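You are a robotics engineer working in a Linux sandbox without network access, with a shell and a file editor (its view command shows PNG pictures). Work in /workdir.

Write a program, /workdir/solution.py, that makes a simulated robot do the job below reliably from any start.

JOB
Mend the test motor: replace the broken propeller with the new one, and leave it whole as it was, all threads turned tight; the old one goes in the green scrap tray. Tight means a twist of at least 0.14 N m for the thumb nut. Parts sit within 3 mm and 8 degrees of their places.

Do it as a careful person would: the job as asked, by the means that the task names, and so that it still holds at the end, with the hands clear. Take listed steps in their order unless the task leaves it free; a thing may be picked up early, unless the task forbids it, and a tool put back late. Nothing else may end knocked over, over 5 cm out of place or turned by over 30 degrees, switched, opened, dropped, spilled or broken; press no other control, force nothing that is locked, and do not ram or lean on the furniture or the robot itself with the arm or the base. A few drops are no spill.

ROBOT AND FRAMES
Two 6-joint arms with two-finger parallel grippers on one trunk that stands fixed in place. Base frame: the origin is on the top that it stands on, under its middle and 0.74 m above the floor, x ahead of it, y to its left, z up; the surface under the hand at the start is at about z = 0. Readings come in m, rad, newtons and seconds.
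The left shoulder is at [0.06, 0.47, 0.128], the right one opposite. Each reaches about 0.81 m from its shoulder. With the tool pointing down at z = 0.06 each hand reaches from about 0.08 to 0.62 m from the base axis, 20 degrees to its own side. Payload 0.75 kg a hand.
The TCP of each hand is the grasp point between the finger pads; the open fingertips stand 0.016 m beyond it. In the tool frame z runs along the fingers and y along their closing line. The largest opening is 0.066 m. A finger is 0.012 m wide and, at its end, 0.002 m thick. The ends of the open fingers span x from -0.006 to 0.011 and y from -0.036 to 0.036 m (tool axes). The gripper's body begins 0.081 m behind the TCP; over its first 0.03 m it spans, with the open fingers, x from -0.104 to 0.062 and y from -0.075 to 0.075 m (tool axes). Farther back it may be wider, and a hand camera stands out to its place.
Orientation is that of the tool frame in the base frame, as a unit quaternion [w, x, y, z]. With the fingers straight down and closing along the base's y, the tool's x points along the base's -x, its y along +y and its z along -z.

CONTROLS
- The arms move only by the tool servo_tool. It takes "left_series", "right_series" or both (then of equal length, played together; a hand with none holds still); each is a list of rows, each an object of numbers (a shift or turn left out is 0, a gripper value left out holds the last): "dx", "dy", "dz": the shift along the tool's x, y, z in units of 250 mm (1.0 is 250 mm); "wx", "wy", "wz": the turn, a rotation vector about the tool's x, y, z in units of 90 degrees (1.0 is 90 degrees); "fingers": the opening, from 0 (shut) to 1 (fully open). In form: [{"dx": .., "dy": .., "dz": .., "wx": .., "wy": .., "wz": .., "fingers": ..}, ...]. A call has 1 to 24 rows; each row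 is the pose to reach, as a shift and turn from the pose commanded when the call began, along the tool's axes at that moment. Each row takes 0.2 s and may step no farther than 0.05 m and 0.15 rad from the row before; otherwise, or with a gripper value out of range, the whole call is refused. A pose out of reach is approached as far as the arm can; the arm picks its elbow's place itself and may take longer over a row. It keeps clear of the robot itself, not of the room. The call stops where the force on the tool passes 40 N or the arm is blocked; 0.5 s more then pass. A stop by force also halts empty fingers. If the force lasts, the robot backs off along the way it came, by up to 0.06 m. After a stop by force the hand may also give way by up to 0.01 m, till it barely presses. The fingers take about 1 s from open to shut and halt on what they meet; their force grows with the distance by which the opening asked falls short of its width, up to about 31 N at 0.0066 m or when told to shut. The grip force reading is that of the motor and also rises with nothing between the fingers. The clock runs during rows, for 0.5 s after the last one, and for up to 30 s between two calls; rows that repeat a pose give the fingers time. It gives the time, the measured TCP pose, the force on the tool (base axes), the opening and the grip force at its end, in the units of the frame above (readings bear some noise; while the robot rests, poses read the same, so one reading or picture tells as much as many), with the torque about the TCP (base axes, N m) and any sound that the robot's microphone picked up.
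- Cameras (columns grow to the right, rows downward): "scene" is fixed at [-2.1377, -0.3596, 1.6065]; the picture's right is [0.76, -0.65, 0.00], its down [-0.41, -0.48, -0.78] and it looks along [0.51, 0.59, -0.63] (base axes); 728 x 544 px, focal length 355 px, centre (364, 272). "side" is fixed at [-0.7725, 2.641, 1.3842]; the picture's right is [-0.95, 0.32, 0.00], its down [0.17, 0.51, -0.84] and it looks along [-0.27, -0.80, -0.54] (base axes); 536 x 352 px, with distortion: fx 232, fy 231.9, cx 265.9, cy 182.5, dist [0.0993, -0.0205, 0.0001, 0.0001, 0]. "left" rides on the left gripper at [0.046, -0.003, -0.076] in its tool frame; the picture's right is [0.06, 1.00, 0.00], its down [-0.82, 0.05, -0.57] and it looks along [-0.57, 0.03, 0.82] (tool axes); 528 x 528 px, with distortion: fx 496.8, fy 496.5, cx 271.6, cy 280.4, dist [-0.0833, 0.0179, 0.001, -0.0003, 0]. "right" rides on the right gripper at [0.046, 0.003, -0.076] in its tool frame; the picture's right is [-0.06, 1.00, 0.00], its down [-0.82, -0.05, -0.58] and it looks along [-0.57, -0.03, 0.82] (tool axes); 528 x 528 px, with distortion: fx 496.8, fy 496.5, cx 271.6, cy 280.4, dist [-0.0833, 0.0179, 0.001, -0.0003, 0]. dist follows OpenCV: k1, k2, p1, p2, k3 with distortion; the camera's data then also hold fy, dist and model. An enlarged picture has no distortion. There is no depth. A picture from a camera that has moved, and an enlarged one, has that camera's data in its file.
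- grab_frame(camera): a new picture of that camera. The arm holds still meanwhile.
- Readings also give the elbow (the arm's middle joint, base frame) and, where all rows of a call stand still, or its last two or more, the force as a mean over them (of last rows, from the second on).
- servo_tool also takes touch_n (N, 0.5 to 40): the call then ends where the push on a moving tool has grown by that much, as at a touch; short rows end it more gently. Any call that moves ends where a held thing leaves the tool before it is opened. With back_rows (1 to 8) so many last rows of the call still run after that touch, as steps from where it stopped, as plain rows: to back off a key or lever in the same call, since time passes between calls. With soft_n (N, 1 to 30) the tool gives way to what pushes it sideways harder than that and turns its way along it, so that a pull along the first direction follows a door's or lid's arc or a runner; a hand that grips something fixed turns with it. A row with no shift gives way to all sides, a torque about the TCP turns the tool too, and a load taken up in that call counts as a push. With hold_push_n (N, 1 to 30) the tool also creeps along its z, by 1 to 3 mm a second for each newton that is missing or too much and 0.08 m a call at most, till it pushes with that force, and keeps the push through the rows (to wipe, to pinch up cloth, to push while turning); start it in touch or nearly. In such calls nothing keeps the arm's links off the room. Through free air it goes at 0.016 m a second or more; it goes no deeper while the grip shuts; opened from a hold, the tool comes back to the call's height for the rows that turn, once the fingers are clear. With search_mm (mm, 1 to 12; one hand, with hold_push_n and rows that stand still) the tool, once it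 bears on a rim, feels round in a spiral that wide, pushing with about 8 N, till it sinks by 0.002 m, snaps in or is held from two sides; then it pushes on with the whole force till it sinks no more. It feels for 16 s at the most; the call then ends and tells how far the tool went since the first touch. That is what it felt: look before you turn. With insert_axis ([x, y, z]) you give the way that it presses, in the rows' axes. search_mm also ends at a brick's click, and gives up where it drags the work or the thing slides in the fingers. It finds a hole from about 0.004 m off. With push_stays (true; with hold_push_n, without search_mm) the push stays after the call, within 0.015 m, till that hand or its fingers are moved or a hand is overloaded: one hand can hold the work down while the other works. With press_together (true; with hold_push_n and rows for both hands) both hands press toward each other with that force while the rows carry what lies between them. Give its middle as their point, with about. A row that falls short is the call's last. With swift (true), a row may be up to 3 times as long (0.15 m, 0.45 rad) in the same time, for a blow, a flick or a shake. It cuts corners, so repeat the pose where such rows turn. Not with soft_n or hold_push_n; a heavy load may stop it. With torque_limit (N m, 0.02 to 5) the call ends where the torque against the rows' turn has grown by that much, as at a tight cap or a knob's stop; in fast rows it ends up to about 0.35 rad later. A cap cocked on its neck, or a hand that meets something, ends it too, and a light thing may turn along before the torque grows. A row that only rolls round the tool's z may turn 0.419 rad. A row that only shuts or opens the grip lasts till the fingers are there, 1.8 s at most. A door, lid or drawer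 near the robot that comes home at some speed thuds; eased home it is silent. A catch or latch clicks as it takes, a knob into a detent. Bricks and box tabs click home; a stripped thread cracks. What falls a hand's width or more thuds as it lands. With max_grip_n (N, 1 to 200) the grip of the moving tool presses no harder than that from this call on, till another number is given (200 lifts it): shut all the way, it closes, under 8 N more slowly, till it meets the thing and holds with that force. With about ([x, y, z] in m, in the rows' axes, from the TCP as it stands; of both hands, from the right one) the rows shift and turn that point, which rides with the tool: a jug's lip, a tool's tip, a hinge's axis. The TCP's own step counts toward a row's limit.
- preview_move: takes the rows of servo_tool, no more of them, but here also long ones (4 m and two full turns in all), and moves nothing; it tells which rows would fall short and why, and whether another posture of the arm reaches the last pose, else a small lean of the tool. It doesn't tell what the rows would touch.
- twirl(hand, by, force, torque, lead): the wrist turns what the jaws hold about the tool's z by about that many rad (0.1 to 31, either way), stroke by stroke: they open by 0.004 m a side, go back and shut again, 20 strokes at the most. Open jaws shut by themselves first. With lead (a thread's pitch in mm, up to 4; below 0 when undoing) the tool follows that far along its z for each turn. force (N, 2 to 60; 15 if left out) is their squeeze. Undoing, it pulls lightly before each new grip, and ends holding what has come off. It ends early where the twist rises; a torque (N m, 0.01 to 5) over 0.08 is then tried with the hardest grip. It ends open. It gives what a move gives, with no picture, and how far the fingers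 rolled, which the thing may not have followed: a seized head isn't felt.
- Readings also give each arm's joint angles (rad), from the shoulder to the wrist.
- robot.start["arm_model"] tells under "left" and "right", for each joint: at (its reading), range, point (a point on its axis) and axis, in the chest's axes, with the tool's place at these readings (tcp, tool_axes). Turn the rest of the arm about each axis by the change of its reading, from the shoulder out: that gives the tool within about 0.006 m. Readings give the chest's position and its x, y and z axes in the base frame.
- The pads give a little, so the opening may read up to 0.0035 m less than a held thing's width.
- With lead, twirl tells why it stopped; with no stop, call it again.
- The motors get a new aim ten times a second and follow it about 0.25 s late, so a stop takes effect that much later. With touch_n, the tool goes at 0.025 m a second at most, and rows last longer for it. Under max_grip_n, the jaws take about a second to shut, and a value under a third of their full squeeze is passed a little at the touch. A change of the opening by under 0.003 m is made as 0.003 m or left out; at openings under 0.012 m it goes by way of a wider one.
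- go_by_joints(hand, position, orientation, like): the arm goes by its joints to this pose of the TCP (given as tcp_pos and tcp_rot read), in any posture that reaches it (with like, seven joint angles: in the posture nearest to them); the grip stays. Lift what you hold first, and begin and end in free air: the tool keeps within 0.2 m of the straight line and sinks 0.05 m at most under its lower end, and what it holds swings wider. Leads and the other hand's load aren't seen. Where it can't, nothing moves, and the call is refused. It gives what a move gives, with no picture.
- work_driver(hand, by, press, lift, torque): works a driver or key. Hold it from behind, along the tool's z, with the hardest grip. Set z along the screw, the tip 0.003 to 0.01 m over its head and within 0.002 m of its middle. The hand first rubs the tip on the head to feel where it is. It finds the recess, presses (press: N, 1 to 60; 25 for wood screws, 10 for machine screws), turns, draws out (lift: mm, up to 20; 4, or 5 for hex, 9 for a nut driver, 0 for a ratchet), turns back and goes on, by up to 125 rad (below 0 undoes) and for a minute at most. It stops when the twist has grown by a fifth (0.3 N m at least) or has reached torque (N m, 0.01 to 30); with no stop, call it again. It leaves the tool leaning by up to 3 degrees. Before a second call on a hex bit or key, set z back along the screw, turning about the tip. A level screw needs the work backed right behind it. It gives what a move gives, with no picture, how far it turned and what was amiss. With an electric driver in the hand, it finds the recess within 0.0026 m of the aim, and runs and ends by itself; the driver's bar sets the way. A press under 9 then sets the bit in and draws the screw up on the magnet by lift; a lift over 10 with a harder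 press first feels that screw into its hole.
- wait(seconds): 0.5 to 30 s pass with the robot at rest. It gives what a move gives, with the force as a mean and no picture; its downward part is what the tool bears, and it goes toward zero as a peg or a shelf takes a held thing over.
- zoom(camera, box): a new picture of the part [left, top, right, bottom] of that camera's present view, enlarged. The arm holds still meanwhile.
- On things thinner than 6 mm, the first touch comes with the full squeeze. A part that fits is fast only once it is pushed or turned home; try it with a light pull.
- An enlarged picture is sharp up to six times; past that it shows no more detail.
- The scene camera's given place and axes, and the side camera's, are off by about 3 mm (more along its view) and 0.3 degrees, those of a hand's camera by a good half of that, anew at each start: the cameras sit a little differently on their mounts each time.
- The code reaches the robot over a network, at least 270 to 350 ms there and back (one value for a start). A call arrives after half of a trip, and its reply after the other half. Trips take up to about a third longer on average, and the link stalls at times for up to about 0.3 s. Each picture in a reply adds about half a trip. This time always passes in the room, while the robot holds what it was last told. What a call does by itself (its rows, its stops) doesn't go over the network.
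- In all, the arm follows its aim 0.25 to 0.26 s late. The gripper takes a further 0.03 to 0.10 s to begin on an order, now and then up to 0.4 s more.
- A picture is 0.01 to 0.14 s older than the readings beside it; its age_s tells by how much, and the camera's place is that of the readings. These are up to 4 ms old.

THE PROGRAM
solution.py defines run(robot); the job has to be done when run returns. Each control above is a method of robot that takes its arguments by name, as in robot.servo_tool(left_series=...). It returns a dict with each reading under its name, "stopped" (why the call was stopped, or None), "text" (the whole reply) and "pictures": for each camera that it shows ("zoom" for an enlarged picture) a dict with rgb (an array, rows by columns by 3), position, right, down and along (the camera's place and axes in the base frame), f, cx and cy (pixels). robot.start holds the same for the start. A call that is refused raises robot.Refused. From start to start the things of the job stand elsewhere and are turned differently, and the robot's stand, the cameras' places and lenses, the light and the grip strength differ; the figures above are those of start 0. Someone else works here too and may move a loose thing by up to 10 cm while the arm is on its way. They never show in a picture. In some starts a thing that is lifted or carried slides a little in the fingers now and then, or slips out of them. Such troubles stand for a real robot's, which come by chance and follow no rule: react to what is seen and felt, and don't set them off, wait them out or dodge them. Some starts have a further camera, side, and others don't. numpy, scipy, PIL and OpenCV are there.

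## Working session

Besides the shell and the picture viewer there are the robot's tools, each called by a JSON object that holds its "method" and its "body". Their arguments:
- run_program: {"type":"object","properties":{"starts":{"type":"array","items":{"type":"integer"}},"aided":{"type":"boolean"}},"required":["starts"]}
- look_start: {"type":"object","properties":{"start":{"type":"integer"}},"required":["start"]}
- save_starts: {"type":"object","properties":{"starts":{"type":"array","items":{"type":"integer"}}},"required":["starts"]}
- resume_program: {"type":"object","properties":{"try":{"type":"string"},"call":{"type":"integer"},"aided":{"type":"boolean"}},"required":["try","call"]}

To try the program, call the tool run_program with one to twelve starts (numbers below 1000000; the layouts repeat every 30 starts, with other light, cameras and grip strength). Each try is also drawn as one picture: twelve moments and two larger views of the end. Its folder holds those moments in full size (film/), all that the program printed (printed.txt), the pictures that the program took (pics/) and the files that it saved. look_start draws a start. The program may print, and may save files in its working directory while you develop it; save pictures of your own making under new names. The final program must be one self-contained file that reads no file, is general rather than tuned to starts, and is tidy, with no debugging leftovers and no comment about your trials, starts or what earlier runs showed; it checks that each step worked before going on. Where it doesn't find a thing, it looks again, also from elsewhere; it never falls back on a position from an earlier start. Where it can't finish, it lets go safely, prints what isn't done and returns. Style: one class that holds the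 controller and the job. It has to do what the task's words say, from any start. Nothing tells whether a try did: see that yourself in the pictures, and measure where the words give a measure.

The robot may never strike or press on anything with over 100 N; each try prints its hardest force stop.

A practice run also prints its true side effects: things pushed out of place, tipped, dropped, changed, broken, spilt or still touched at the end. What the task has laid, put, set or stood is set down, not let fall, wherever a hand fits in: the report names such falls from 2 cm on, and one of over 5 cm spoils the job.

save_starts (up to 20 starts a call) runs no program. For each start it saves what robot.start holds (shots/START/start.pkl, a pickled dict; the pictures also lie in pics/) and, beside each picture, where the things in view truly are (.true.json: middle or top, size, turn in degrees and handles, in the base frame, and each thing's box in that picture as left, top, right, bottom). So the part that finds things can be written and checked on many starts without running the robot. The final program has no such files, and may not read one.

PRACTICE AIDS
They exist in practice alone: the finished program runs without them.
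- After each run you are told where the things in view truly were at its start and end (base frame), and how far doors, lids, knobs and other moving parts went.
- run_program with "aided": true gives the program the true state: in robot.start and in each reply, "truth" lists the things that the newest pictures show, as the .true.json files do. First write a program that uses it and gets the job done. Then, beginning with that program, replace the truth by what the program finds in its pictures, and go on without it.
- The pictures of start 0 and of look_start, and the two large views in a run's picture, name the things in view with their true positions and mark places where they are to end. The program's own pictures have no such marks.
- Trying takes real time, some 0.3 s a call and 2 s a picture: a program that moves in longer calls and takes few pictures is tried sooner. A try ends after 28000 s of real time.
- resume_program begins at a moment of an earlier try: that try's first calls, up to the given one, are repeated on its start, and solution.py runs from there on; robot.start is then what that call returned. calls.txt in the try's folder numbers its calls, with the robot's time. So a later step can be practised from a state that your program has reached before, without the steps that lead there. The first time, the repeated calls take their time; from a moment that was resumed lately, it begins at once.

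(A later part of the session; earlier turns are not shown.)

```bash
cd /workdir; cat src/20_see.py src/30_parts.py
```

```text
    # --------------------------------------------------------------------- cameras

    @staticmethod
    def camera_pose(picture):
        axes = np.array([picture["right"], picture["down"], picture["along"]], float)
        return np.array(picture["position"], float), square_up(axes.T)

    def look(self, hand):
        """A new picture, with the camera's believed pose and the channels that edges are sought in."""
        view = dict(self.robot.grab_frame(camera=hand)["pictures"][hand])
        self.prepare(view, hand)
        if hand not in self.calibrated and self.gap(hand) > FULL_GAP - 0.0005:
            self.calibrate_mount(view)
        return view

    def prepare(self, view, hand):
        rgb = cv2.GaussianBlur(view["rgb"].astype(np.float32), (0, 0), 0.7)
        pale = rgb[::4, ::4].reshape(-1, 3) + 1
        pale = pale[pale.min(1) > 0.6 * pale.max(1)]
        rgb *= 160 / np.median(pale[pale.sum(1) >= np.percentile(pale.sum(1), 60)], 0)   # the bench becomes grey
        r, g, b = np.moveaxis(rgb, 2, 0)
        view["smooth"] = rgb
        grey = (r + g + b) / 3
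        view["channels"] = np.dstack([grey, cv2.morphologyEx(grey, cv2.MORPH_OPEN, DISC), r - b, r - g,
                                      60 * np.log((b + 6) / (r + 6)), 70 * np.log((g + 6) / (b + 6))])
        view["hand"], view["gap"] = hand, self.gap(hand)
        view["read"] = chain(self.camera_pose(view), invert(self.given_mount[hand]))
        view["pose"] = chain(self.corrected(hand, view["read"], self.read_joints(hand)), self.mount[hand])
        view["cover"] = self.hand_cover(view)
        return view

    @staticmethod
    def project(view, camera, points):
        """Pixels of points that are given in the same frame as the camera's pose."""
        p = (np.asarray(points) - camera[0]) @ camera[1]
        x, y = (p[..., i] / np.maximum(p[..., 2], 1e-3) for i in (0, 1))
        k1, k2, p1, p2, k3 = view.get("dist", np.zeros(5))
        r2 = np.minimum(x * x + y * y, 1.5)
        gain = 1 + r2 * (k1 + r2 * (k2 + r2 * k3))
        x, y = x * gain + 2 * p1 * x * y + p2 * (r2 + 2 * x * x), y * gain + p1 * (r2 + 2 * y * y) + 2 * p2 * x * y
        return np.stack([view["f"] * x + view["cx"], view.get("fy", view["f"]) * y + view["cy"]], -1) - 0.5

    @staticmethod
    def on_level(view, pixels, z):
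        """Where the sight lines through these pixels meet the level z."""
        lens = np.array([[view["f"], 0, view["cx"]], [0, view.get("fy", view["f"]), view["cy"]], [0, 0, 1]])
        flat = cv2.undistortPoints(np.reshape(pixels, (-1, 1, 2)) + 0.5, lens,
                                   np.array(view.get("dist", np.zeros(5)), float)).reshape(-1, 2)
        place, axes = view["pose"]
        rays = np.c_[flat, np.ones(len(flat))] @ axes.T
        return place + rays * ((z - place[2]) / np.minimum(rays[:, 2:], -0.05))

    def paint(self, mask, view, camera, points, value, grow):
        """Fill the outline of a convex body, widened by some pixels."""
        pixels = np.clip(self.project(view, camera, points), -3000, 3000)
        hull = cv2.convexHull(np.round(pixels).astype(np.int32))
        cv2.fillConvexPoly(mask, hull, value)
        cv2.polylines(mask, [hull], True, value, 2 * grow + 1)

    def hand_cover(self, view, grow=5):
        """A mask that is 9 where the fingers, and what they hold, are in the picture."""
        hand, mask = view["hand"], np.zeros(view["rgb"].shape[:2], np.uint8)
        outline = np.array([[9, 0, 16], [-2.2, 0, 16], [-13, 0, -55], [9, 2, 16], [14, 50, -38], [-5, 50, -60]]) * 1e-3
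        for side in (-1, 1):
            points = (outline + [0, view["gap"] / 2, 0]) * [1, side, 1]
            self.paint(mask, view, self.mount[hand], points, 9, grow)
        if self.held[hand]:
            for points in self.hulls(self.held[hand]):
                self.paint(mask, view, chain(invert(self.grip[hand]), self.mount[hand]), points, 9, grow + 3)
        return mask

    # ----------------------------------------------------------------- edge fitting

    @staticmethod
    def edge(points, along, rising, channel, layer):
        """Rows of an edge model: a point, the edge's way, the way in which the channel rises, and its layer."""
        n = len(points)
        return np.c_[points, np.broadcast_to(along, (n, 3)), np.broadcast_to(rising, (n, 3)),
                     np.full(n, channel), np.broadcast_to(layer, n)]

    def arc(self, eye, radius, z, rising, channel, layer, far=False, share=0.85, count=16):
        """The half of a level circle that faces the eye (or the far half); rising is (outward, upward)."""
        half = np.arccos(min(0.95, radius / np.hypot(*eye[:2])))
        middle, half = np.arctan2(eye[1], eye[0]) + far * np.pi, (np.pi - half if far else half)
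        a = middle + np.linspace(-half, half, count) * share
        out = np.c_[np.cos(a), np.sin(a), 0 * a]
        return self.edge(out * radius + UP * z, np.cross(UP, out), out * rising[0] + UP * rising[1], channel, layer)

    def flanks(self, eye, radii, heights, sign, channel, layer, count=20):
        """The outline of a turned body; with sign 1 the channel is higher on the body."""
        z = np.linspace(heights[0], heights[-1], count + 2)[1:-1]
        r, slope = np.interp(z, heights, radii), np.interp(z, heights, np.gradient(radii, heights))
        cosine = (r + slope * (eye[2] - z)) / np.hypot(*eye[:2])
        rows = []
        for side in (-1, 1):
            a = np.arctan2(eye[1], eye[0]) + side * np.arccos(np.clip(cosine, -1, 1))
            out = np.c_[np.cos(a), np.sin(a), 0 * a]
            points, normal = out * r[:, None] + z[:, None] * UP, out - slope[:, None] * UP
            rows.append(self.edge(points, unit(np.cross(normal, points - eye)), -sign * normal, channel,
                                  np.where(np.abs(cosine) < 0.98, layer, -1)))
        return np.vstack(rows)

    def find_edges(self, view, camera, edges, cover, reach):
        """For each model point: is it in sight, the edge found across it, the way across, and its weight."""
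        pixels = self.project(view, camera, edges[:, :3])
        along = unit(self.project(view, camera, edges[:, :3] + 1e-4 * edges[:, 3:6]) - pixels)
        rising = self.project(view, camera, edges[:, :3] + 1e-4 * edges[:, 6:9]) - pixels
        across = along[:, ::-1] * [-1, 1]
        across *= np.where((across * rising).sum(1) < 0, -1, 1)[:, None]
        size = np.array(cover.shape[::-1])
        u, v = np.clip(np.round(pixels).astype(int), 0, size - 1).T
        seen = ((pixels > 4) & (pixels < size - 4)).all(1) & (cover[v, u] <= edges[:, 10])
        steps, index = np.arange(-reach - 1.5, reach + 1.6, 0.5), np.arange(len(edges))
        profile = np.zeros((len(edges), len(steps)), np.float32)
        for channel in np.unique(edges[:, 9]).astype(int):
            own, image = edges[:, 9] == channel, np.ascontiguousarray(view["channels"][..., channel])
            for aside in (-2, -1, 0, 1, 2):
                at = ((pixels + aside * along)[own, None] + steps[:, None] * across[own, None]).astype(np.float32)
                profile[own] += cv2.remap(image, at[..., 0], at[..., 1], cv2.INTER_LINEAR,
                                          borderMode=cv2.BORDER_REPLICATE) / 5
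        slope, steps = profile[:, 2:] - profile[:, :-2], steps[1:-1]
        peak = (slope[:, 1:-1] >= slope[:, :-2]) & (slope[:, 1:-1] > slope[:, 2:])
        best = np.argmax(np.where(peak, slope[:, 1:-1] * np.exp(-0.5 * (steps[1:-1] / reach) ** 2), -1), 1)
        a, b, c = (slope[index, best + i] for i in range(3))
        offset = steps[best + 1] + 0.25 * np.clip((a - c) / np.minimum(a - 2 * b + c, -1e-6), -2, 2)
        weight = np.where(seen & peak[index, best] & (b > 2), np.minimum(b / 10, 1), 0)
        return seen, pixels + offset[:, None] * across, across, weight

    def fit(self, view, camera, model, pivot, spread, reaches, slack=0.4):
        """Fit the camera's pose in a body's frame to the picture.

        model(camera) gives the body's edges and the mask of what covers them; spread is the
        doubt of the first guess, as shifts and turns about the pivot, and slack that of the model,
        in pixels. Returns the pose, the number of edge points that agree with it, and the number in sight.
        """
        step, prior = np.zeros(6), np.diag((0.4 / np.asarray(spread)) ** 2)
        for reach in reaches:
            here = nudge(camera, step, pivot)
            edges, cover = model(here)
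            seen, found, across, weight = self.find_edges(view, here, edges, cover, reach)

            def misses(trial):
                return ((self.project(view, nudge(camera, trial, pivot), edges[:, :3]) - found) * across).sum(1)

            miss = misses(step)
            jacobian = np.array([(misses(step + d) - miss) / 1e-5 for d in np.eye(6) * 1e-5]).T
            for _ in range(5):
                w = weight / (1 + (miss / max(slack, reach / 5)) ** 2)
                step = step - np.linalg.solve(jacobian.T @ (w[:, None] * jacobian) + prior,
                                              jacobian.T @ (w * miss) + prior @ step)
                miss = misses(step)
        view["fit"] = (found - 0 * across, seen, weight, miss, cover, self.project(view, nudge(camera, step, pivot), edges[:, :3]))  # DEV
        return nudge(camera, step, pivot), int(((weight > 0) & (np.abs(miss) < 3 * slack)).sum()), int(seen.sum())

    def calibrate_mount(self, view):
        """Find how the camera sits on its hand, from the open fingers in its picture."""
        rows = []
        for k, (a, b) in enumerate(FINGER_LINES):
            share = np.linspace(*[(0.15, 0.85, 8), (0.08, 0.8, 14), (0.08, 0.6, 14)][k % 3])[:, None]
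            rising = [1, 0, 1] if k % 3 == 2 else [0, -np.sign(a[1]), 0]
            rows.append(self.edge(a + share * (b - a), unit(b - a), rising, GREY, 0))
        hand, model = view["hand"], (np.vstack(rows), np.zeros(view["rgb"].shape[:2], np.uint8))
        mount, good, _ = self.fit(view, self.mount[hand], lambda _: model, self.mount[hand][0],
                                  [0.002, 0.002, 0.003] + [0.003] * 3, (18, 12, 8, 4, 2.5))
        if good >= 58:
            self.mount[hand] = mount
            self.calibrated.add(hand)
            self.prepare(view, hand)
        print('   mount', hand, good, np.round(mount[0] * 1000, 2))  # DEV

    # ------------------------------------------------------------------- the stand

    def slab_edges(self, eye, slab, sign, layer, count):
        """The outline of a bevelled slab; a side that is seen at a grazing angle gives no clean edge."""
        rows = []
        for k in range(4):
            out = turn(UP * k * np.pi / 2)[:, 0]
            depth, width, (low, high, bevel) = slab[k % 2], slab[1 - k % 2], slab[2:]
            slant = (eye @ out - depth) / (eye[2] - high)
            centre = np.array([depth - bevel, low + bevel if slant > 0 else high - bevel])
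            normal = unit(centre - [eye @ out, eye[2]])[::-1] * [-1, 1]
            rim = centre + bevel * normal
            along = np.cross(UP, out)
            points = rim[0] * out + rim[1] * UP + np.linspace(-1, 1, count)[:, None] * (width - 0.004) * along
            rows.append(self.edge(points, along, sign * (normal[0] * out + normal[1] * UP), PLAIN if slab is BASE else GREY,
                                  -1 if slab is BASE and -0.02 < slant < 0.45 else layer))
        return np.vstack(rows)

    def stand_model(self, view, camera):
        eye, cover = camera[0], np.zeros(view["rgb"].shape[:2], np.uint8)
        edges = [self.slab_edges(eye, BASE, 1, 0, 28), self.slab_edges(eye, FLANGE, -1, 1, 14),
                 self.arc(eye, BELL_R, BELL_LOW, (0, -1), ORANGE, 2),
                 self.arc(eye, BELL_R, BELL_HIGH, (0, 1), ORANGE, 2),
                 self.arc(eye, PLATE_R, PLATE_LOW, (0, -1), ORANGE, 3)]
        bodies = [(corners(0.028, 0.028, 0.06, 0.064), 1), (corners(0.016, 0.016, 0.018, 0.06), 1),
                  (np.vstack([ring(BELL_R, 0.064), ring(BELL_R, BELL_HIGH)]), 2),
                  (corners(0.008, 0.005, 0.06, 0.09) + [0.034, 0, 0], 2),
                  (np.vstack([ring(PLATE_R, PLATE_LOW), ring(PLATE_R, PLATE_HIGH)]), 3),
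                  (corners(0.008, 0.008, 0.05, 0.072) - [0.026, 0, 0], 4)]
        if self.on_shaft:
            bodies.append((corners(0.012, 0.115, 0.114, 0.124), 4))
        if "cone" in self.on_shaft:
            edges += [self.arc(eye, CONE_R[0], CONE_SEAT, (0, 1), RED, 5),
                      self.flanks(eye, CONE_R, CONE_Z + CONE_SEAT, 1, RED, 5)]
            bodies.append((np.vstack([ring(r, z + CONE_SEAT) for r, z in zip(CONE_R, CONE_Z)]), 5))
        for points, layer in bodies:
            self.paint(cover, view, camera, points, layer, 3)
        return np.vstack(edges), np.maximum(cover, view["cover"])

    def stand_hulls(self):
        """Convex bodies that together enclose the stand and what is on its shaft."""
        bodies = [corners(*BASE[:4]), corners(0.036, 0.03, 0.018, 0.075), corners(0.014, 0.008, 0.06, 0.09) + [0.036, 0, 0],
                  np.vstack([ring(0.022, 0.06), ring(0.022, 0.115), ring(0.014, 0.145), ring(SHAFT_R, SHAFT_TOP)])]
        if self.on_shaft:
            bodies.append(corners(0.014, BLADE, 0.113, 0.125))
        if "cone" in self.on_shaft:
            bodies.append(self.hulls("cone")[0] + UP * CONE_SEAT)
        return bodies

    def fit_stand(self, view, camera, spread, reaches):
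        return self.fit(view, camera, lambda here: self.stand_model(view, here), UP * 0.12,
                        [spread[0]] * 3 + [spread[1]] * 3, reaches)

    def search_stand(self, view, camera):
        """Fit the stand from a rough guess, by trying several leans about its base."""
        best = (None, 0, 1)
        for lean in [(0, 0)] + [(a, b) for a in (-0.07, 0, 0.07) for b in (-0.07, 0, 0.07) if a or b]:
            guess = nudge(camera, np.r_[0, 0, 0, lean, 0], UP * 0.02)
            fitted = self.fit_stand(view, guess, (0.02, 0.1), (24, 16, 10, 6, 4, 2.5))
            best = max(best, fitted, key=lambda f: f[1])
            if best[1] > 0.85 * best[2] and best[1] > 100:
                break
        return best

    def seen_from_stand(self, view):
        """The camera's believed pose in the stand's frame."""
        return chain(invert((self.stand, self.heading)), view["pose"])

    def accept(self, view, camera):
        """Take in the camera's pose as fitted in the stand's frame.

        It corrects the hand's pose; a miss that is too large for the hand is the stand's.
        """
        hand = view["hand"]
        back, bound = invert(self.mount[hand]), 3.5 * np.sqrt(np.diag(self.pose_doubt(hand)))
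        believed, (place, axes) = chain(view["pose"], back), chain(camera, back)
        spin = turn_of(believed[1] @ axes.T @ self.heading.T)[2]
        if abs(spin) > bound[5]:
            self.heading = turn(UP * spin) @ self.heading
            print('   STAND TURNED', np.degrees(spin), np.degrees(bound[5]))  # DEV
< truncated lines 251-286 >
...1, 0)
        if name == "cone":
            return (g < 0.52 * r) & (b < 0.55 * r) & (r > 30)
        if name == "nut":
            return (b < 0.52 * g) & (g > 0.66 * r) & (g < 0.95 * r) & (r > 30)
        if name == "washer":
            return (b > 1.6 * r) & (b > 1.3 * g) & (b > 25)
        if name == "tray":
            return (g > 1.3 * r) & (g > 1.2 * b) & (g > 25)
        return (b < 0.74 * r) & (g > 0.6 * r) & (g < 0.92 * r) & (b > 0.5 * g) & (r > 35)

    @staticmethod
    def blobs(mask, least):
        """The pixels (column, row) of each connected patch of at least that size, the largest first."""
        count, labels, stats, _ = cv2.connectedComponentsWithStats(mask.astype(np.uint8))
        order = [k for k in 1 + np.argsort(-stats[1:, 4]) if stats[k, 4] >= least]
        return [np.argwhere(labels == k)[:, ::-1].astype(float) for k in order]

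    @staticmethod
    def hulls(name):
        """Convex bodies that together enclose a part."""
        if name == "cone":
            return [np.vstack([ring(r, z) for r, z in zip(CONE_R, CONE_Z)])]
        bodies = [np.vstack([ring(RADIUS[name], 0), ring(RADIUS[name], HEIGHT[name])])]
        if name in PROPELLERS:
            bodies += [corners(0.015, 0.011, 0.002, 0.01) + [x, 0, 0] for x in np.linspace(-0.1, 0.1, 9)]
        return bodies

    def part_edges(self, name, eye):
        channel, radius, top = CHANNEL[name], RADIUS[name], HEIGHT[name]
        out, below = ring(1, 0, 48), eye[2] < 0
        if name == "cone":
            mouth = self.edge(out[::2] * CONE_MOUTH, np.cross(UP, out[::2]), out[::2], RED, 0)
            return np.vstack([self.arc(eye, radius, 0, (-0.5, 1), RED, 0, far=below, count=24),
                              self.flanks(eye, CONE_R, CONE_Z, 1, RED, 0)] + [mouth] * int(unit(eye)[2] < -0.3))
        if name not in PROPELLERS:              # in a ratio of colours, blur draws the outline in a little
            radius -= 0.001 * np.linalg.norm(eye)
        rim, wall = out[out @ eye < 2 * radius], out[out @ eye > 2 * radius]
        if name in PROPELLERS:                  # a hub shows only between its blades
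            rim, wall = (a[np.abs(a[:, 0]) < 0.62] for a in (rim, wall))
        neck, (near, far) = NECK * (name == "nut"), (0, top) if below else (top, 0)
        inward, steep = UP * (0.3 if below else -0.3), abs(unit(eye - UP * top / 2)[2])
        circles = [(rim, radius, max(near, neck), inward - rim), (wall, radius, max(far, neck), -inward - wall)]
        if neck and steep < 0.45:               # from the side, the nut's neck stands out of its outline
            a, r, z, rising = circles.pop(0 if below else 1)
            beside = np.abs(a @ unit(np.cross(UP, eye))) * r > NECK_R
            circles += [(a[beside], r, z, rising[beside]), (a[::2], NECK_R, 0, rising[::2])]
        rows = [self.edge(a * r + UP * z, np.cross(UP, a), rising, channel, 0) for a, r, z, rising in circles]
        if steep > 0.3:                         # at a slant, the bore shows its dark wall instead of what lies behind
            a = out[::2]
            rows.append(self.edge(a * BORE_R + UP * near, np.cross(UP, a), a, channel if steep > 0.7 else GREY, 0))
        if steep < 0.45:
            rows.append(self.flanks(eye, [radius] * 2, [neck, top], 1, channel, 0, count=5))
        for end, side in ((1, 1), (1, -1), (-1, 1), (-1, -1)) * (name in PROPELLERS):
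            x, y, upper = BLADE_ROOT
            points = np.c_[end * x, end * side * y, np.where(side > 0, upper, 0.0012)]
            rows.append(self.edge(points, unit(np.gradient(points, axis=0)), [0, -end * side, 0], channel, 0))
        return np.vstack(rows)

    def rate_part(self, view, name, pose, doubt, cover=None):
        """A part's pose as fitted to the picture, with the numbers of edge points that agree and that are in sight.

        doubt is that of the guessed pose: sideways, in height and in its lean.
        """
        spread = np.r_[np.array(doubt)[[0, 0, 1, 2, 2]], 0.06 if name in PROPELLERS else 1e-4]
        cover = view["cover"] if cover is None else cover
        camera, pivot = chain(invert(pose), view["pose"]), UP * min(HEIGHT[name], 0.012)
        scale = 0.001 * view["f"] / np.linalg.norm(camera[0] - pivot)       # pixels to a millimetre
        reaches = np.maximum(np.array([6, 4] * (doubt[0] > 0.006) + [2.5, 1.8, 1.2, 0.8, 0.5]) * scale, 2.5)
        camera, good, seen = self.fit(view, camera, lambda here: (self.part_edges(name, here[0]), cover),
                                      pivot, spread, reaches, slack=0.35 + 0.07 * scale)
        return chain(view["pose"], invert(camera)), good, seen

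    def fit_part(self, view, name, pose, doubt, cover=None, share=0.6):
        """A part's pose as fitted to the picture, or None if it is not there."""
        pose, good, seen = self.rate_part(view, name, pose, doubt, cover)
        print('   fit_part', name, good, seen)  # DEV
        return pose if good >= 26 and good > share * seen else None

    def fit_grip(self, view):
        """Measure how the held part sits in the fingers; False if it is not clearly seen."""
        hand = view["hand"]
        name, tool = self.held[hand], chain(view["pose"], invert(self.mount[hand]))
        guess, none = chain(tool, self.grip[hand]), np.zeros_like(view["cover"])
        guesses = [guess]
        if name in RINGS:
            for blob in self.blobs(self.colour(view["smooth"], name), 5000)[:1]:
                middle = self.on_level(view, blob.mean(0), guess[0][2] + 0.7 * HEIGHT[name])[0]
                guesses.insert(0, (np.r_[middle[:2], guess[0][2]], guess[1]))
        guesses += [(guess[0] + tool[1][:, 0] * x, guess[1]) for x in (-0.003, 0.003, -0.006, 0.006)]
        for guess in guesses:
            pose = self.fit_part(view, name, guess, (0.002, 0.002, 0.05), none, 0.75)
            if pose:
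                self.grip[hand] = chain(invert(tool), pose)
                view["cover"] = self.hand_cover(view)
                return True
        return False

    def plan(self, view, z, cover=None):
        """The picture laid on the level z, cell by cell of the bench's map, and which cells are in sight."""
        place = view["pose"][0]
        if cover is None:
            cover = view["cover"].copy()
            for points in self.stand_hulls():
                self.paint(cover, view, self.seen_from_stand(view), points, 9, 6)
        u, v = np.moveaxis(self.project(view, view["pose"], np.dstack([BENCH, np.full(BENCH.shape[:2], z)])), 2, 0)
        u, v = u.astype(np.float32), v.astype(np.float32)
        seen = cv2.remap(cover, u, v, cv2.INTER_NEAREST, borderValue=9) == 0
        seen &= np.linalg.norm(BENCH - place[:2], axis=2) < 1.4 * (place[2] - z)
        return cv2.remap(view["smooth"], u, v, cv2.INTER_LINEAR) * seen[..., None], seen

    def map_bench(self, view):
        """Note which cells in sight are not bare bench."""
        if self.stand is None:
            return
        bare, sight = True, True
        for z in (0.0, 0.02):
            rgb, seen = self.plan(view, z)
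            bare, sight = bare & (rgb.min(2) > 0.78 * rgb.max(2)) & (rgb.max(2) > 58), sight & seen
        taken = cv2.morphologyEx((~bare & sight).astype(np.uint8), cv2.MORPH_OPEN, np.ones((4, 4))) > 0
        self.taken[sight] = taken[sight]

    def guesses(self, view, name, level):
        """Rough poses of what looks like that part, standing at that level."""
        if name not in PROPELLERS:
            rgb, _ = self.plan(view, level + min(0.8 * HEIGHT[name], 0.02), view["cover"])
            least = 0.25 * np.pi * (RADIUS[name] / CELL) ** 2
            patches = [BENCH[tuple(blob[:, ::-1].astype(int).T)] for blob in self.blobs(self.colour(rgb, name), least)]
            return [(np.r_[patch.mean(0), level], np.eye(3)) for patch in patches if len(patch) < 16 * least]
        rgb, _ = self.plan(view, level + HEIGHT[name], view["cover"])
        wood, orange = self.colour(rgb, name), rgb[..., 0] - rgb[..., 2]
        radius = np.hypot(*np.mgrid[-7:8, -7:8]) * CELL
        around = cv2.erode(orange * wood, ((radius > 0.0058) & (radius < 0.0095)).astype(np.uint8))
        score, found = np.where(around > 15, around - cv2.blur(orange, (3, 3)), 0), []
        while score.max() > 5 and len(found) < 4:
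            hub = BENCH[np.unravel_index(score.argmax(), score.shape)]
            away = (BENCH - hub) @ [1, 1j]
            near = wood & (np.abs(away) > 0.02) & (np.abs(away) < 0.09)
            across = np.abs((away[near] * np.exp(-1j * np.radians(np.arange(0, 180, 2)))[:, None]).imag)
            blades = away[near][across[((across < 0.009) @ orange[near]).argmax()] < 0.014]
            if len(blades) > 150:
                found.append((np.r_[hub, level], turn(UP * np.angle((blades ** 2).sum()) / 2)))
            score[np.abs(away) < 0.012] = 0
        return found

    @staticmethod
    def ways_to_lie(name, seat):
        """The poses in which a part may rest at a seat, each with its doubt; the first one is upright."""
        ways = [(seat, (0.005, 0.002, 0.002))]
        for heading in np.radians(np.arange(0, 360, 24)) if name not in PROPELLERS else ():
            axes = turn(UP * heading) @ turn([0, LYING[name][0], 0])
            foot = seat[0] + UP * RADIUS[name] - 0.42 * HEIGHT[name] * axes[:, 2]
            ways.append(((foot, axes), (0.008, 0.008, 0.1)))
        for tilt in (-0.18, 0.18) if name in PROPELLERS else ():
            ways.append((chain(seat, (UP * 0.005, turn([0, tilt, 0]))), (0.005, 0.005, 0.05)))
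        return ways

    def sample(self, view, points):
        """The picture's colours at a grid of points; black beyond its border."""
        u, v = np.moveaxis(self.project(view, view["pose"], points).astype(np.float32), 2, 0)
        return cv2.remap(view["smooth"], u, v, cv2.INTER_LINEAR)

    def shows_its_back(self, view, name, pose):
        """Whether a part lies upside down: the nut then shows the step of its neck, the propeller no red tips."""
        if name == "nut":
            eye = view["pose"][0] - pose[0]
            a, r = np.arctan2(eye[1], eye[0]) + np.linspace(-0.9, 0.9, 45), np.linspace(0.0062, 0.0112, 16)
            rays = pose[0] + UP * HEIGHT[name] + r[:, None, None] * np.c_[np.cos(a), np.sin(a), 0 * a]
            shade = np.log(self.sample(view, rays).mean(2) + 5).reshape(len(r), 5, -1).mean(2)
            steps = shade - np.vander(r, 3) @ np.polyfit(r, shade, 2)
            print('   step', np.median(np.ptp(steps, axis=0)).round(3))  # DEV
            return np.median(np.ptp(steps, axis=0)) > 0.075
        blades = np.array([[[x, y, 0.006] for x in np.arange(-0.135, 0.136, 0.002)] for y in (-0.002, 0, 0.002)])
        rgb, out = self.sample(view, blades @ pose[1].T + pose[0]), np.abs(blades[..., 0])
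        bare, red = self.colour(rgb, "new")[np.abs(out - 0.105) < 0.003], self.colour(rgb, "cone")[out > 0.08]
        if name == "new": print('   tips', bare.sum(), red.sum())  # DEV
        return name == "new" and bare.sum() >= 6 and red.sum() < 3

    def find_part(self, view, name, near):
        """The part that is nearest to a place on the bench, as fitted to the picture; None if it is not seen."""
        twin = self.place.get(TWIN.get(name), np.full(3, np.inf))
        for seat in sorted(self.guesses(view, name, near[2]), key=lambda g: np.linalg.norm(g[0] - near)):
            if np.hypot(*(seat[0] - twin)[:2]) < 0.025 or seat[0][0] > self.stand[0] + BEHIND:
                continue
            ways = self.ways_to_lie(name, seat)
            fits = [self.rate_part(view, name, *way) for way in ways]
            scores = [2 * good - seen - 10 * (k > 0) - 100 * (abs(pose[1][2, 2] - ways[k][0][1][2, 2]) > 0.35)
                      for k, (pose, good, seen) in enumerate(fits)]
            best = np.argmax(scores)
            pose, good, seen = fits[best]
            if pose[1][2, 2] > 0.8 and self.shows_its_back(view, name, pose):
                pose, good, seen = self.rate_part(view, name, turned_over(name, ways[best][0]), ways[best][1])
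            print('   find_part', name, good, seen, 'way', best, scores[0], max(scores[1:] + [-99]))  # DEV
            if good >= (max(36, 0.7 * seen) if best else max(26, 0.55 * seen)):
                return pose
        return None

    def find_blades(self, view, name):
        """The rough pose of a propeller whose hub does not show, as when it stands on edge; None if it is not seen."""
        wood = self.colour(self.plan(view, 0.012, view["cover"])[0], name) & (BENCH[..., 0] < self.stand[0] + BEHIND)
        wide = cv2.morphologyEx(wood.astype(np.uint8), cv2.MORPH_OPEN, np.ones((20, 20)))
        thin = cv2.dilate((wood & (cv2.dilate(wide, DISC) == 0)).astype(np.uint8), np.ones((3, 3)))
        for blob in self.blobs(thin, 300):
            middle, size, angle = cv2.minAreaRect(BENCH[tuple(blob[:, ::-1].astype(int).T)].astype(np.float32))
            pose = np.r_[middle, 0.012], turn(UP * np.radians(angle + 90 * (size[0] < size[1])))
            twin = (self.place[TWIN[name]] - pose[0]) @ pose[1]
            print('   blades', pose[0] * 1000, size, angle)  # DEV
            if max(size) > 0.09 and min(size) < 0.045 and (np.abs(twin[:2]) > [BLADE, 0.025]).any():
                return pose[0], pose[1] @ turn([np.pi / 2, 0, 0])
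        return None

    @staticmethod
    def find_box(cells, seen, size):
        """The pose of the rectangle of that size which best matches these cells of the map, and its score."""
        votes, best = (2.0 * cells - seen).astype(np.float32), (None, -np.inf)
        box = tuple(int(n) for n in size[::-1] / CELL)
        for angle in np.arange(-45, 46) if cells.sum() > 600 else ():
            spin = cv2.getRotationMatrix2D(tuple(np.argwhere(cells).mean(0)[::-1]), -float(angle), 1)
            sums = cv2.boxFilter(cv2.warpAffine(votes, spin, votes.shape[::-1]), -1, box, normalize=False,
                                 borderType=cv2.BORDER_CONSTANT)
            cell = cv2.invertAffineTransform(spin) @ np.r_[np.argwhere(sums > sums.max() - 10).mean(0)[::-1], 1]
            pose = np.r_[BENCH[0, 0] + cell[::-1] * CELL, 0], turn(UP * np.radians(angle))
            best = max(best, (pose, sums.max()), key=lambda b: b[1])
        return best

    def find_tray(self, view):
        """The tray's pose as the green in sight gives it, and whether the picture pins it down."""
        rgb, seen = self.plan(view, TRAY[2])
        green = self.colour(rgb, "tray")
        pose, score = self.find_box(green, seen, TRAY[:2])
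        if not pose:
            return None, False
        x, y = np.moveaxis(np.abs((BENCH - pose[0][:2]) @ pose[1][:2, :2]) - TRAY[:2] / 2, 2, 0)
        end = seen & ~green & (x > 0) & (x < 0.015) & (y < 0)
        print('   tray', np.round(pose[0], 4), np.degrees(turn_of(pose[1]))[2], score, green.sum(), end.sum())  # DEV
        return pose, score > max(2000, 0.8 * green.sum()) and end.sum() > 250
```

```bash
cd /workdir; tail -n 32 src/20_see.py; head -n 12 src/30_parts.py; cat src/40_bench.py
```

```text
        if abs(spin) > bound[5]:
            self.heading = turn(UP * spin) @ self.heading
            print('   STAND TURNED', np.degrees(spin), np.degrees(bound[5]))  # DEV
        foot = (believed[0] - self.heading @ place) * [1, 1, 0]
        if self.stand is None or (np.abs(foot - self.stand) > bound[:3]).any():
            print('   STAND AT', foot * 1000, bound[:2] * 1000)  # DEV
            self.stand = foot
        view["pose"] = chain((self.stand, self.heading), camera)
        self.learn_error(hand, view["read"], chain(view["pose"], back))

    def track(self, view):
        """Correct the hand's pose by the stand in this picture; False if it is not clearly seen."""
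        guess = self.seen_from_stand(view)
        camera, good, seen = self.fit_stand(view, guess, (0.003, 0.01), (12, 7, 4, 2.5))
        print('   track', good, seen, np.round(gap_between(guess, camera) * [1e3, 1e3, 1e3, 57.3, 57.3, 57.3], 2))  # DEV
        if good < 25 or good < 0.6 * seen:
            return False
        self.accept(view, camera)
        return True

    def find_stand(self, view):
        """Find the stand anywhere in the picture, by its dark base."""
        rgb, seen = self.plan(view, BASE[3], view["cover"])
        pose, score = self.find_box((rgb.max(2) < 95) & seen, seen, 2 * np.array(BASE[:2]))
        if score < 500:
            return False
        camera, good, seen = self.search_stand(view, chain(invert(pose), view["pose"]))
        print('   find_stand', pose[0], np.degrees(turn_of(pose[1])[2]), score, good, seen)  # DEV
        if good < 70 or good < 0.65 * seen:
            return False
        self.accept(view, camera)
        return True

    # ------------------------------------------------------------------- the parts

    @staticmethod
    def colour(rgb, name):
        """Which pixels have the colour of that thing."""
        r, g, b = np.moveaxis(rgb + 2, -1, 0)
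        if name == "cone":
            return (g < 0.52 * r) & (b < 0.55 * r) & (r > 30)
        if name == "nut":
            return (b < 0.52 * g) & (g > 0.66 * r) & (g < 0.95 * r) & (r > 30)
        if name == "washer":

    # ----------------------------------------------------------- work on the bench

    def obstacles(self):
        """Points of the firm things (the stand, and the leaflet that leans behind it) and of the loose ones."""
        base = np.mgrid[-1:1:16j, -1:1:16j].reshape(2, -1).T * BASE[:2]
        firm = [np.c_[base, np.full(len(base), BASE[3])], LEAFLET @ self.heading,
                ring(0.036, 0.07), ring(0.022, PLATE_HIGH), ring(0.016, SHAFT_TOP)]
        if self.on_shaft:
            firm += [np.linspace([x, -BLADE, 0.125], [x, BLADE, 0.125], 30) for x in (-0.012, 0.012)]
        cells = BENCH[::3, ::3][self.taken[::3, ::3]]
        loose = np.c_[cells, np.full(len(cells), UNKNOWN)]
        for name in RINGS:
            if name in self.place and name not in self.held.values() and name not in self.on_shaft:
                loose[np.hypot(*(loose - self.place[name])[:, :2].T) < 0.027, 2] = HEIGHT[name]
        return np.vstack(firm) @ self.heading.T + self.stand, loose

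    @staticmethod
    def opening(name):
        return min(2 * RADIUS[name] + 0.021, FULL_GAP)

    def room(self, points, pose, name):
        """By how much the hand at this pose, open for that part, clears these points."""
        x, y, z = ((points - pose[0]) @ pose[1]).T
        back = np.clip(TIP + 0.002 - z, 0, 0.055)
        fingers = np.max([np.abs(x - 0.0025) - 0.009 - 0.12 * back,
                          np.abs(y) - self.opening(name) / 2 - 0.002 - 0.92 * back, z - TIP], 0)
        body = np.max([x - 0.067, -0.107 - x, np.abs(y) - 0.08, z + 0.07], 0)
        return np.minimum(fingers, body).min(initial=1)

    def cramp(self, hand, seat, firm, loose):
        """How cramped a seat is for setting the held part down and taking it up again; infinite if it will not do."""
        name = self.held[hand]
        size = [BLADE if name in PROPELLERS else RADIUS[name], RADIUS[name]]
        grasps = [chain(seat, invert(grip)) for grip in (self.grip[hand], GRIP)]
        rooms = np.array([(np.abs((np.vstack([firm, loose]) - seat[0]) @ seat[1][:, :2]) - size).max(1).min()]
                         + [self.room(points, grasp, name) for points in (firm, loose) for grasp in grasps])
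        return max(0.018 - rooms.min(), 0) if (rooms > [0.003] * 3 + [-0.006] * 2).all() else np.inf

    def above(self, hand, seat):
        """The hand's pose high over a seat, or None if it cannot work there."""
        if not self.reaches(hand, (seat[0] + [-0.008, 0, 0.02], seat[1] @ DOWN)):
            return None
        return self.highest(hand, seat[0] + [0.008, 0, CARRY], seat[1] @ DOWN)

    def free_place(self, hand):
        """A free seat for the held part before the stand, within reach of each hand that has to get there.

        The lane between the stand and the tray, which both hands reach, is kept for passing things on.
        """
        name = self.held[hand]
        hands = {hand, "left" if name == "old" else "right"}
        wish = self.stand + ([-0.17, 0.105, 0] if "left" in hands else [-0.145, -0.02, 0])
        spots = np.mgrid[0.12:0.45:0.008, -0.52:0.4:0.008, 0:1].reshape(3, -1).T
        costs = np.linalg.norm(spots - wish, axis=1) + 2 * np.maximum(spots[:, 1] - wish[1] - 0.02, 0)
        things, best, least = self.obstacles(), None, np.inf
        for k in np.argsort(costs):
            for yaw in (0,) if name in PROPELLERS else (0, np.pi / 2, -np.pi / 2):
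                seat, cost = (spots[k], turn(UP * yaw)), costs[k] + 0.06 * abs(yaw)
                cost += 12 * self.cramp(hand, seat, *things) if cost < least else 0
                if (cost < least and all(self.above(each, seat) for each in hands)
                        and self.reaches(hand, chain(seat, invert(self.grip[hand])))):
                    best, least = seat, cost
        if not best:
            raise RuntimeError(f"there is no room for the {TITLE[name]}")
        return best

    def view_of(self, hand, place, height=0.2):
        """Go to where the hand's camera looks down on a place and take a picture; None if it is out of reach."""
        if hand == "left":
            self.anchor_left()
        poses = [self.highest(hand, np.r_[place[0] - back, place[1], height], turn([0, lean, 0]) @ DOWN)
                 for back, lean in ((0.07, 0), (0.03, 0.2), (-0.01, 0.4), (-0.04, 0.55), (0.11, 0), (0.15, 0))]
        if not any(poses):
            return None
        self.travel(hand, max(filter(None, poses), key=lambda pose: min(pose[0][2], height - 0.03)))
        view = self.look(hand)
        self.map_bench(view)
        return view

    def sight(self, hand, name, place):
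        """The pose of a loose part, if a look at this place shows it."""
        view = self.view_of(hand, place)
        pose = view and self.find_part(view, name, self.place[name])
        if view and not pose and name in PROPELLERS and not self.on_shaft:
            pose = self.find_blades(view, name)
            view = pose and self.view_of(hand, pose[0])
            if view:
                pose = self.find_part(view, name, pose[0] * [1, 1, 0]) or self.find_blades(view, name)
        return pose

    def seek(self, first, name):
        """Look for a loose part where it was last, then farther and farther off, with one hand and the other."""
        farthest = self.stand[0] + 0.07
        offsets = sorted(np.mgrid[-0.33:0.12:0.11, -0.28:0.3:0.14, 0:1].reshape(3, -1).T, key=np.linalg.norm)
        places = np.minimum(self.place[name], [farthest, 1, 1]) + offsets
        for some in (places[:9], places[9:]):
            for hand in (first, OTHER[first]):
                for place in some[(some[:, 0] > 0.04) & (some[:, 0] <= farthest) & (some[:, 1] > self.wall + 0.1)]:
                    try:
                        pose = self.sight(hand, name, place)
                    except RuntimeError:        # the robot itself is in the way of this view
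                        self.regain()
                        continue
                    if pose:
                        self.place[name] = self.seat_of(name, pose)[0]
                        return pose
        raise RuntimeError(f"the {TITLE[name]} is nowhere to be seen")

    @staticmethod
    def seat_of(name, pose):
        """The upright frame on what bears a part, at the place where it is gripped, whichever way it lies."""
        axis = pose[1][:, 2]
        if not on_its_side(pose):
            return pose if axis[2] > 0 else turned_over(name, pose)
        heading = pose[1][:, 0] if name in PROPELLERS else axis
        return pose[0] + LYING[name][1] * axis - LYING[name][2] * UP, turn(UP * np.arctan2(heading[1], heading[0]))

    def grasps(self, name, pose, style):
        """The hand's poses round a part in one style: a lean about the closing line, a roll, a place along a blade."""
        lean, roll, along = style
        place, axes = raised(self.seat_of(name, pose), (LYING[name][2] - 0.008) * on_its_side(pose))
        any_way = name not in PROPELLERS and not on_its_side(pose)
        frames = [axes @ turn(UP * yaw)
                  for yaw in np.radians([0, 30, -30, 60, -60, 90, -90, 135, 180, 225] if any_way else [0, 180])]
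        return [chain((place + along * frame[:, 0], frame @ turn([roll, lean, 0])),
                      invert((GRIP[0] - [0.01 * lean, 0, 0], DOWN))) for frame in frames]

    def styles(self, name, pose):
        """The styles in which a part may be taken, the best first; a hub that the fingers keep missing is left out."""
        rolls = (0, -0.35, 0.35) if name == "cone" and on_its_side(pose) else (0,)
        styles = [(lean, roll, 0) for lean in LEANS for roll in rolls]
        if name not in PROPELLERS:
            return styles
        blades = [(lean, 0, along) for lean in LEANS for along in (0.045, -0.045, 0.07, -0.07, 0.09, -0.09)]
        return blades if self.misses % 3 == 2 else styles[:1] + blades + styles if on_its_side(pose) else styles + blades

    def grasp_for(self, hand, name, pose):
        """The hand's pose for taking a part, and its style: as upright as the firm things allow, with the most room."""
        (firm, loose), seat = self.obstacles(), self.seat_of(name, pose)[0]
        if (np.abs((seat - self.stand) @ self.heading)[:2] < BASE[:2]).all():
            firm = firm[np.abs(firm[:, 2] - BASE[3]) > 1e-4]
        others = loose[np.hypot(*(loose - seat)[:, :2].T) > 2.4 * RADIUS[name]]
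        for style in self.styles(name, pose):
            grasps = self.grasps(name, pose, style)
            if len(grasps) > 2:                 # after a miss, the fingers come from another side
                grasps = grasps[self.misses * 5 % 7:] + grasps[:self.misses * 5 % 7]
                grasps.sort(key=lambda grasp: -min(self.room(np.vstack([firm, others]), grasp, name), 0.008))
            for grasp in grasps:
                way = [grasp, drawn_back(grasp, 0.1 * any(style[:2]))]
                if all(self.room(firm, each, name) > 0 and self.reaches(hand, each) for each in way):
                    return grasp, style
        return None

    def holds(self, hand, name):
        """Whether the fingers are as far apart as that part is wide; a blade may be thin."""
        width = 2 * RADIUS[name]
        return (0.001 if name in PROPELLERS else width - 0.005) < self.gap(hand) < width + 0.003

    def take(self, hand, name, grasp, pose):
        """Shut the fingers, which stand at the grasp, on a part at this pose; they set it square between them."""
        self.set_gap(hand, 0, max_grip_n=200)
        if not self.holds(hand, name):
            self.misses += 1
            raise RuntimeError(f"the fingers missed the {TITLE[name]}")
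        place, axes = chain(invert(grasp), pose)
        self.held[hand], self.grip[hand] = name, (place, turn([0, np.arctan2(axes[0, 2], axes[2, 2]), 0]))
        self.misses = 0

    def let_go(self, hand, gap):
        self.set_gap(hand, gap)
        self.held[hand] = None

    def pick(self, hand, name):
        """Find a loose part and take it up, with the other hand where this one cannot get at it."""
        for hand in (hand, OTHER[hand]):
            pose = self.seek(hand, name)
            grasp, style = self.grasp_for(hand, name, pose) or (None, None)
            if grasp:
                break
        else:
            self.misses += 1
            raise RuntimeError(f"no hand can get at the {TITLE[name]}")
        print('   PICK', hand, name, style, np.degrees(np.arccos(pose[1][2, 2])).round())  # DEV
        slanted, hover = any(style[:2]), max(HEIGHT[name] + 0.008, 0.036)
        self.travel(hand, drawn_back(grasp, 0.1 if slanted else hover), gap=self.opening(name))
        try:
            if slanted:
                self.move(hand, drawn_back(grasp, hover), speed=0.06)
            if name in PROPELLERS and (style[2] or on_its_side(pose)):
                self.pinch_blade(hand, name, pose, grasp, style)
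            else:
                self.reach_down(hand, name, pose, grasp, style)
            self.move(hand, drawn_back(self.pose(hand), 0.03), speed=0.04)
        finally:
            if slanted:
                self.move(hand, drawn_back(grasp, 0.1), speed=0.06)
        place, axes = self.seat_of(name, pose)
        reach = [BLADE + 0.015 if name in PROPELLERS else 2.4 * RADIUS[name], 2.4 * RADIUS[name]]
        if place[2] < 0.012:
            self.taken &= ~(np.abs((BENCH - place[:2]) @ axes[:2, :2]) < reach).all(2)

    def reach_down(self, hand, name, pose, grasp, style):
        """From just above a part, go down round it, looking twice, and take it."""
        def aim_at(seen):
            if not seen:
                self.misses += 1
                raise RuntimeError(f"the {TITLE[name]} is not where it was")
            self.place[name] = self.seat_of(name, seen)[0]
            aim = min(self.grasps(name, seen, style), key=lambda other: np.abs(other[1] - grasp[1]).sum())
            if np.hypot(*(aim[0] - grasp[0])[:2]) > 0.025 or np.abs(aim[1] - grasp[1]).max() > 0.35:
                raise RuntimeError(f"the {TITLE[name]} has been moved")
            return aim

        view = self.look(hand)
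        pose = self.find_part(view, name, self.place[name]) or self.fit_part(view, name, pose, (0.01, 0.005, 0.03))
        grasp = aim_at(pose)
        way = [drawn_back(grasp, by) for by in (max(HEIGHT[name] - 0.002, 0.026), 0.004)]
        self.follow(hand, self.line(hand, way, 0.04), touch_n=12)
        pose = self.fit_part(self.look(hand), name, pose, (0.003, 0.002, 0.02))
        grasp = aim_at(pose)
        self.settle(hand, grasp, sideways=0.002, lean=0.022, tries=3)
        self.take(hand, name, grasp, pose)

    def pinch_blade(self, hand, name, pose, grasp, style):
        """Take a propeller whose hub is not to be had by a blade, with the fingertips down on the bench."""
        view, tips = self.look(hand), chain(grasp, GRIP)[0]
        x, y = np.moveaxis((BENCH - tips[:2]) @ upright(yaw_of(hand, grasp[1]))[:2, :2], 2, 0)
        blade = self.colour(self.plan(view, 0.01, view["cover"])[0], name) & (np.abs(x) < 0.015) & (np.abs(y) < 0.028)
        print('   blade', blade.sum(), blade.any() and np.median(y[blade]))  # DEV
        if blade.sum() < 15:
            self.misses += 1
            raise RuntimeError(f"the {TITLE[name]} is not where it was")
        aim = grasp[0] + grasp[1][:, 1] * np.median(y[blade]), grasp[1]
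        self.follow(hand, self.line(hand, [drawn_back(aim, by) for by in (0.03, -0.016)], 0.025), touch_n=7)
        self.take(hand, name, grasp, self.seat_of(name, pose))
        if on_its_side(pose) and not style[0]:  # it is to be laid down aslant, so that it tips flat
            self.grip[hand] = self.grip[hand][0], self.grip[hand][1] @ turn([0.6, 0, 0])

    def hand_over(self, giver):
        """Pass a part that lay the wrong way up to the other hand, which takes it from its top."""
        taker, name = OTHER[giver], self.held[giver]
        way = np.array([0.0, SIDE[taker], 0])
        meet = MEET, np.array([[-1, 0, 0], np.cross(way, [-1, 0, 0]), way]).T
        grip, spins = (BLADE_GRIP, (0, np.pi)) if name in PROPELLERS else (GRIP, (np.pi / 2, -np.pi / 2))
        part = chain(meet, grip)
        offer = max((chain((part[0], part[1] @ turn(UP * spin)), invert(self.grip[giver])) for spin in spins),
                    key=lambda pose: chain(pose, self.mount[giver])[0] @ [-0.1, 0, 1])
        self.anchor_left()
        waiting = {giver: (MEET + 0.17 * way, DOWN), taker: (MEET - 0.2 * way, DOWN)}
        self.travel(giver, waiting[giver])
        self.fly(taker, waiting[taker], FULL_GAP)
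        self.move(giver, offer)
        try:
            self.move(taker, drawn_back(meet, 0.1))
            for by in (0.045, 0.02, 0):
                part = self.find_offered(taker, name, part)
                aim = chain(part, invert(grip))
                self.move(taker, drawn_back(aim, by), speed=0.05)
            self.take(taker, name, aim, part)
            self.let_go(giver, FULL_GAP)
        finally:
            if not self.held[taker]:
                self.set_gap(taker, FULL_GAP)
            for hand in sorted(waiting, key=lambda each: bool(self.held[each])):
                self.move(hand, drawn_back(self.pose(hand), 0.06), speed=0.08)
            for hand in waiting:
                self.move(hand, waiting[hand])

    def find_offered(self, hand, name, guess):
        """The pose of a part in the other hand. The picture is read as if the part stood on the bench."""
        view, spot = self.look(hand), np.array([0.3, 0, 0])
        shift = chain((spot, np.eye(3)), invert(guess))
        view["pose"] = chain(shift, view["pose"])
        for seat in sorted(self.guesses(view, name, 0), key=lambda g: np.linalg.norm(g[0] - spot))[:2]:
            pose = self.fit_part(view, name, seat, (0.01, 0.015, 0.05), share=0.55)
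            if pose and np.linalg.norm(pose[0] - spot) < 0.05:
                print('   offered', (pose[0] - spot) * 1000, np.degrees(turn_of(pose[1])))  # DEV
                return chain(invert(shift), pose)
        raise RuntimeError(f"the {hand} hand does not see the {TITLE[name]} in the other one")

    def fetch(self, wanted, name):
        """Get a loose part into that hand, the right way up and squarely gripped."""
        for _ in range(8):
            hand = next((hand for hand, held in self.held.items() if held == name), None)
            if not hand:
                self.pick(wanted, name)
                continue
            place, axes = self.grip[hand]
            if axes[2, 2] > (0.6 if name in RINGS else -0.5):
                self.hand_over(hand)
            elif (hand != wanted or axes[2, 2] > -0.985 or np.linalg.norm(place - GRIP[0]) > 0.008
                  or self.gap(hand) < 2 * RADIUS[name] - 0.005):
                self.park(hand)
            else:
                return
        raise RuntimeError(f"the {hand} hand gets no good grip on the {TITLE[name]}")

    def set_down(self, hand, pose, gap):
        """Lower the held part to this pose till it touches, let go and rise."""
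        goal = chain(pose, invert(self.grip[hand]))
        self.move(hand, raised(goal, 0.06))
        self.move(hand, raised(goal, 0.014), speed=0.08)
        self.shift(hand, np.arange(1, 9)[:, None] * -0.0035 * UP, touch_n=6)
        foot = chain(self.pose(hand), self.grip[hand])[0]
        if foot[2] > pose[0][2] + 0.007:
            self.shift(hand, np.arange(1, 7)[:, None] * -0.0035 * UP, touch_n=8)
            foot = chain(self.pose(hand), self.grip[hand])[0]
        if foot[2] > pose[0][2] + 0.016:
            raise RuntimeError(f"something is under the {TITLE[self.held[hand]]}")
        self.place[self.held[hand]] = np.r_[foot[:2], pose[0][2]]
        self.let_go(hand, gap)
        self.move(hand, raised(self.pose(hand), 0.06), speed=0.08)

    def park(self, hand):
        """Stand the held part on a free place, which is looked at first."""
        name, (place, axes) = self.held[hand], self.grip[hand]
        if axes[2, 2] > -0.75:      # the hand cannot lean far enough: a ring is left to tip flat, all else lies as it lay
            points = np.vstack(self.hulls(name)) @ axes.T + place
            axes = turn([0, -0.58 * np.sign(axes[0, 2]) * (name in RINGS and axes[2, 2] < 0.6), 0]) @ DOWN
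            middle, up = points.mean(0), axes[:, 2]
            self.grip[hand] = middle - up * ((middle - points) @ up).max(), axes
        seat = self.free_place(hand)
        for _ in range(5):
            cramp = self.cramp(hand, seat, *self.obstacles())
            self.travel(hand, self.above(hand, seat))
            view = self.look(hand)
            self.fit_grip(view)
            self.map_bench(view)
            self.grip[hand] = self.grip[hand][0], axes
            if self.cramp(hand, seat, *self.obstacles()) < cramp + 0.004:
                break
            seat = self.free_place(hand)
        else:
            raise RuntimeError(f"there is no room for the {TITLE[name]}")
        self.taken |= np.linalg.norm(BENCH - seat[0][:2], axis=2) < RADIUS[name]
        self.set_down(hand, seat, self.opening(name))

    def locate_tray(self):
        """Look at the tray with the left hand, from where it is thought to be."""
        for offset in ((0, 0.1), (0, 0.1), (-0.05, 0), (0, -0.1), (0.08, 0.1), (0, 0.2)):
            view = self.view_of("left", self.place["tray"] + np.r_[offset, 0] - [0.1, 0, 0], 0.26)
            pose, sure = self.find_tray(view) if view else (None, False)
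            if pose:
                self.place["tray"] = pose[0]
            if sure:
                return pose, view
        raise RuntimeError("the scrap tray is nowhere to be seen")

    def lay_in_tray(self):
        pose, view = self.locate_tray()
        self.fit_grip(view)
        self.grip["left"] = self.grip["left"][0], DOWN
        self.travel("left", raised(chain(pose, invert(self.grip["left"])), 0.12))
        rgb, seen = self.plan(self.look("left"), TRAY[2] / 2)
        inside = (np.abs((BENCH - pose[0][:2]) @ pose[1][:2, :2]) < TRAY[:2] / 2 - 0.012).all(2)
        print('   green', self.colour(rgb, "tray")[seen & inside].mean(), (seen & inside).sum())  # DEV
        if self.colour(rgb, "tray")[seen & inside].mean() < 0.75:
            raise RuntimeError("the scrap tray is not where it was")
        self.set_down("left", raised(pose, 0.004), 2 * RADIUS["old"] + 0.007)

    def is_in_tray(self):
        """Look whether the broken propeller lies in the tray."""
        (middle, axes), _ = self.locate_tray()
        hub, along = self.seek("left", "old")
        ends = (hub - middle + np.outer([-BLADE, BLADE], along[:, 0])) @ axes
        print('   in tray', ends * 1000)  # DEV
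        return (np.abs(ends[:, :2]) < TRAY[:2] / 2 + 0.008).all()
```

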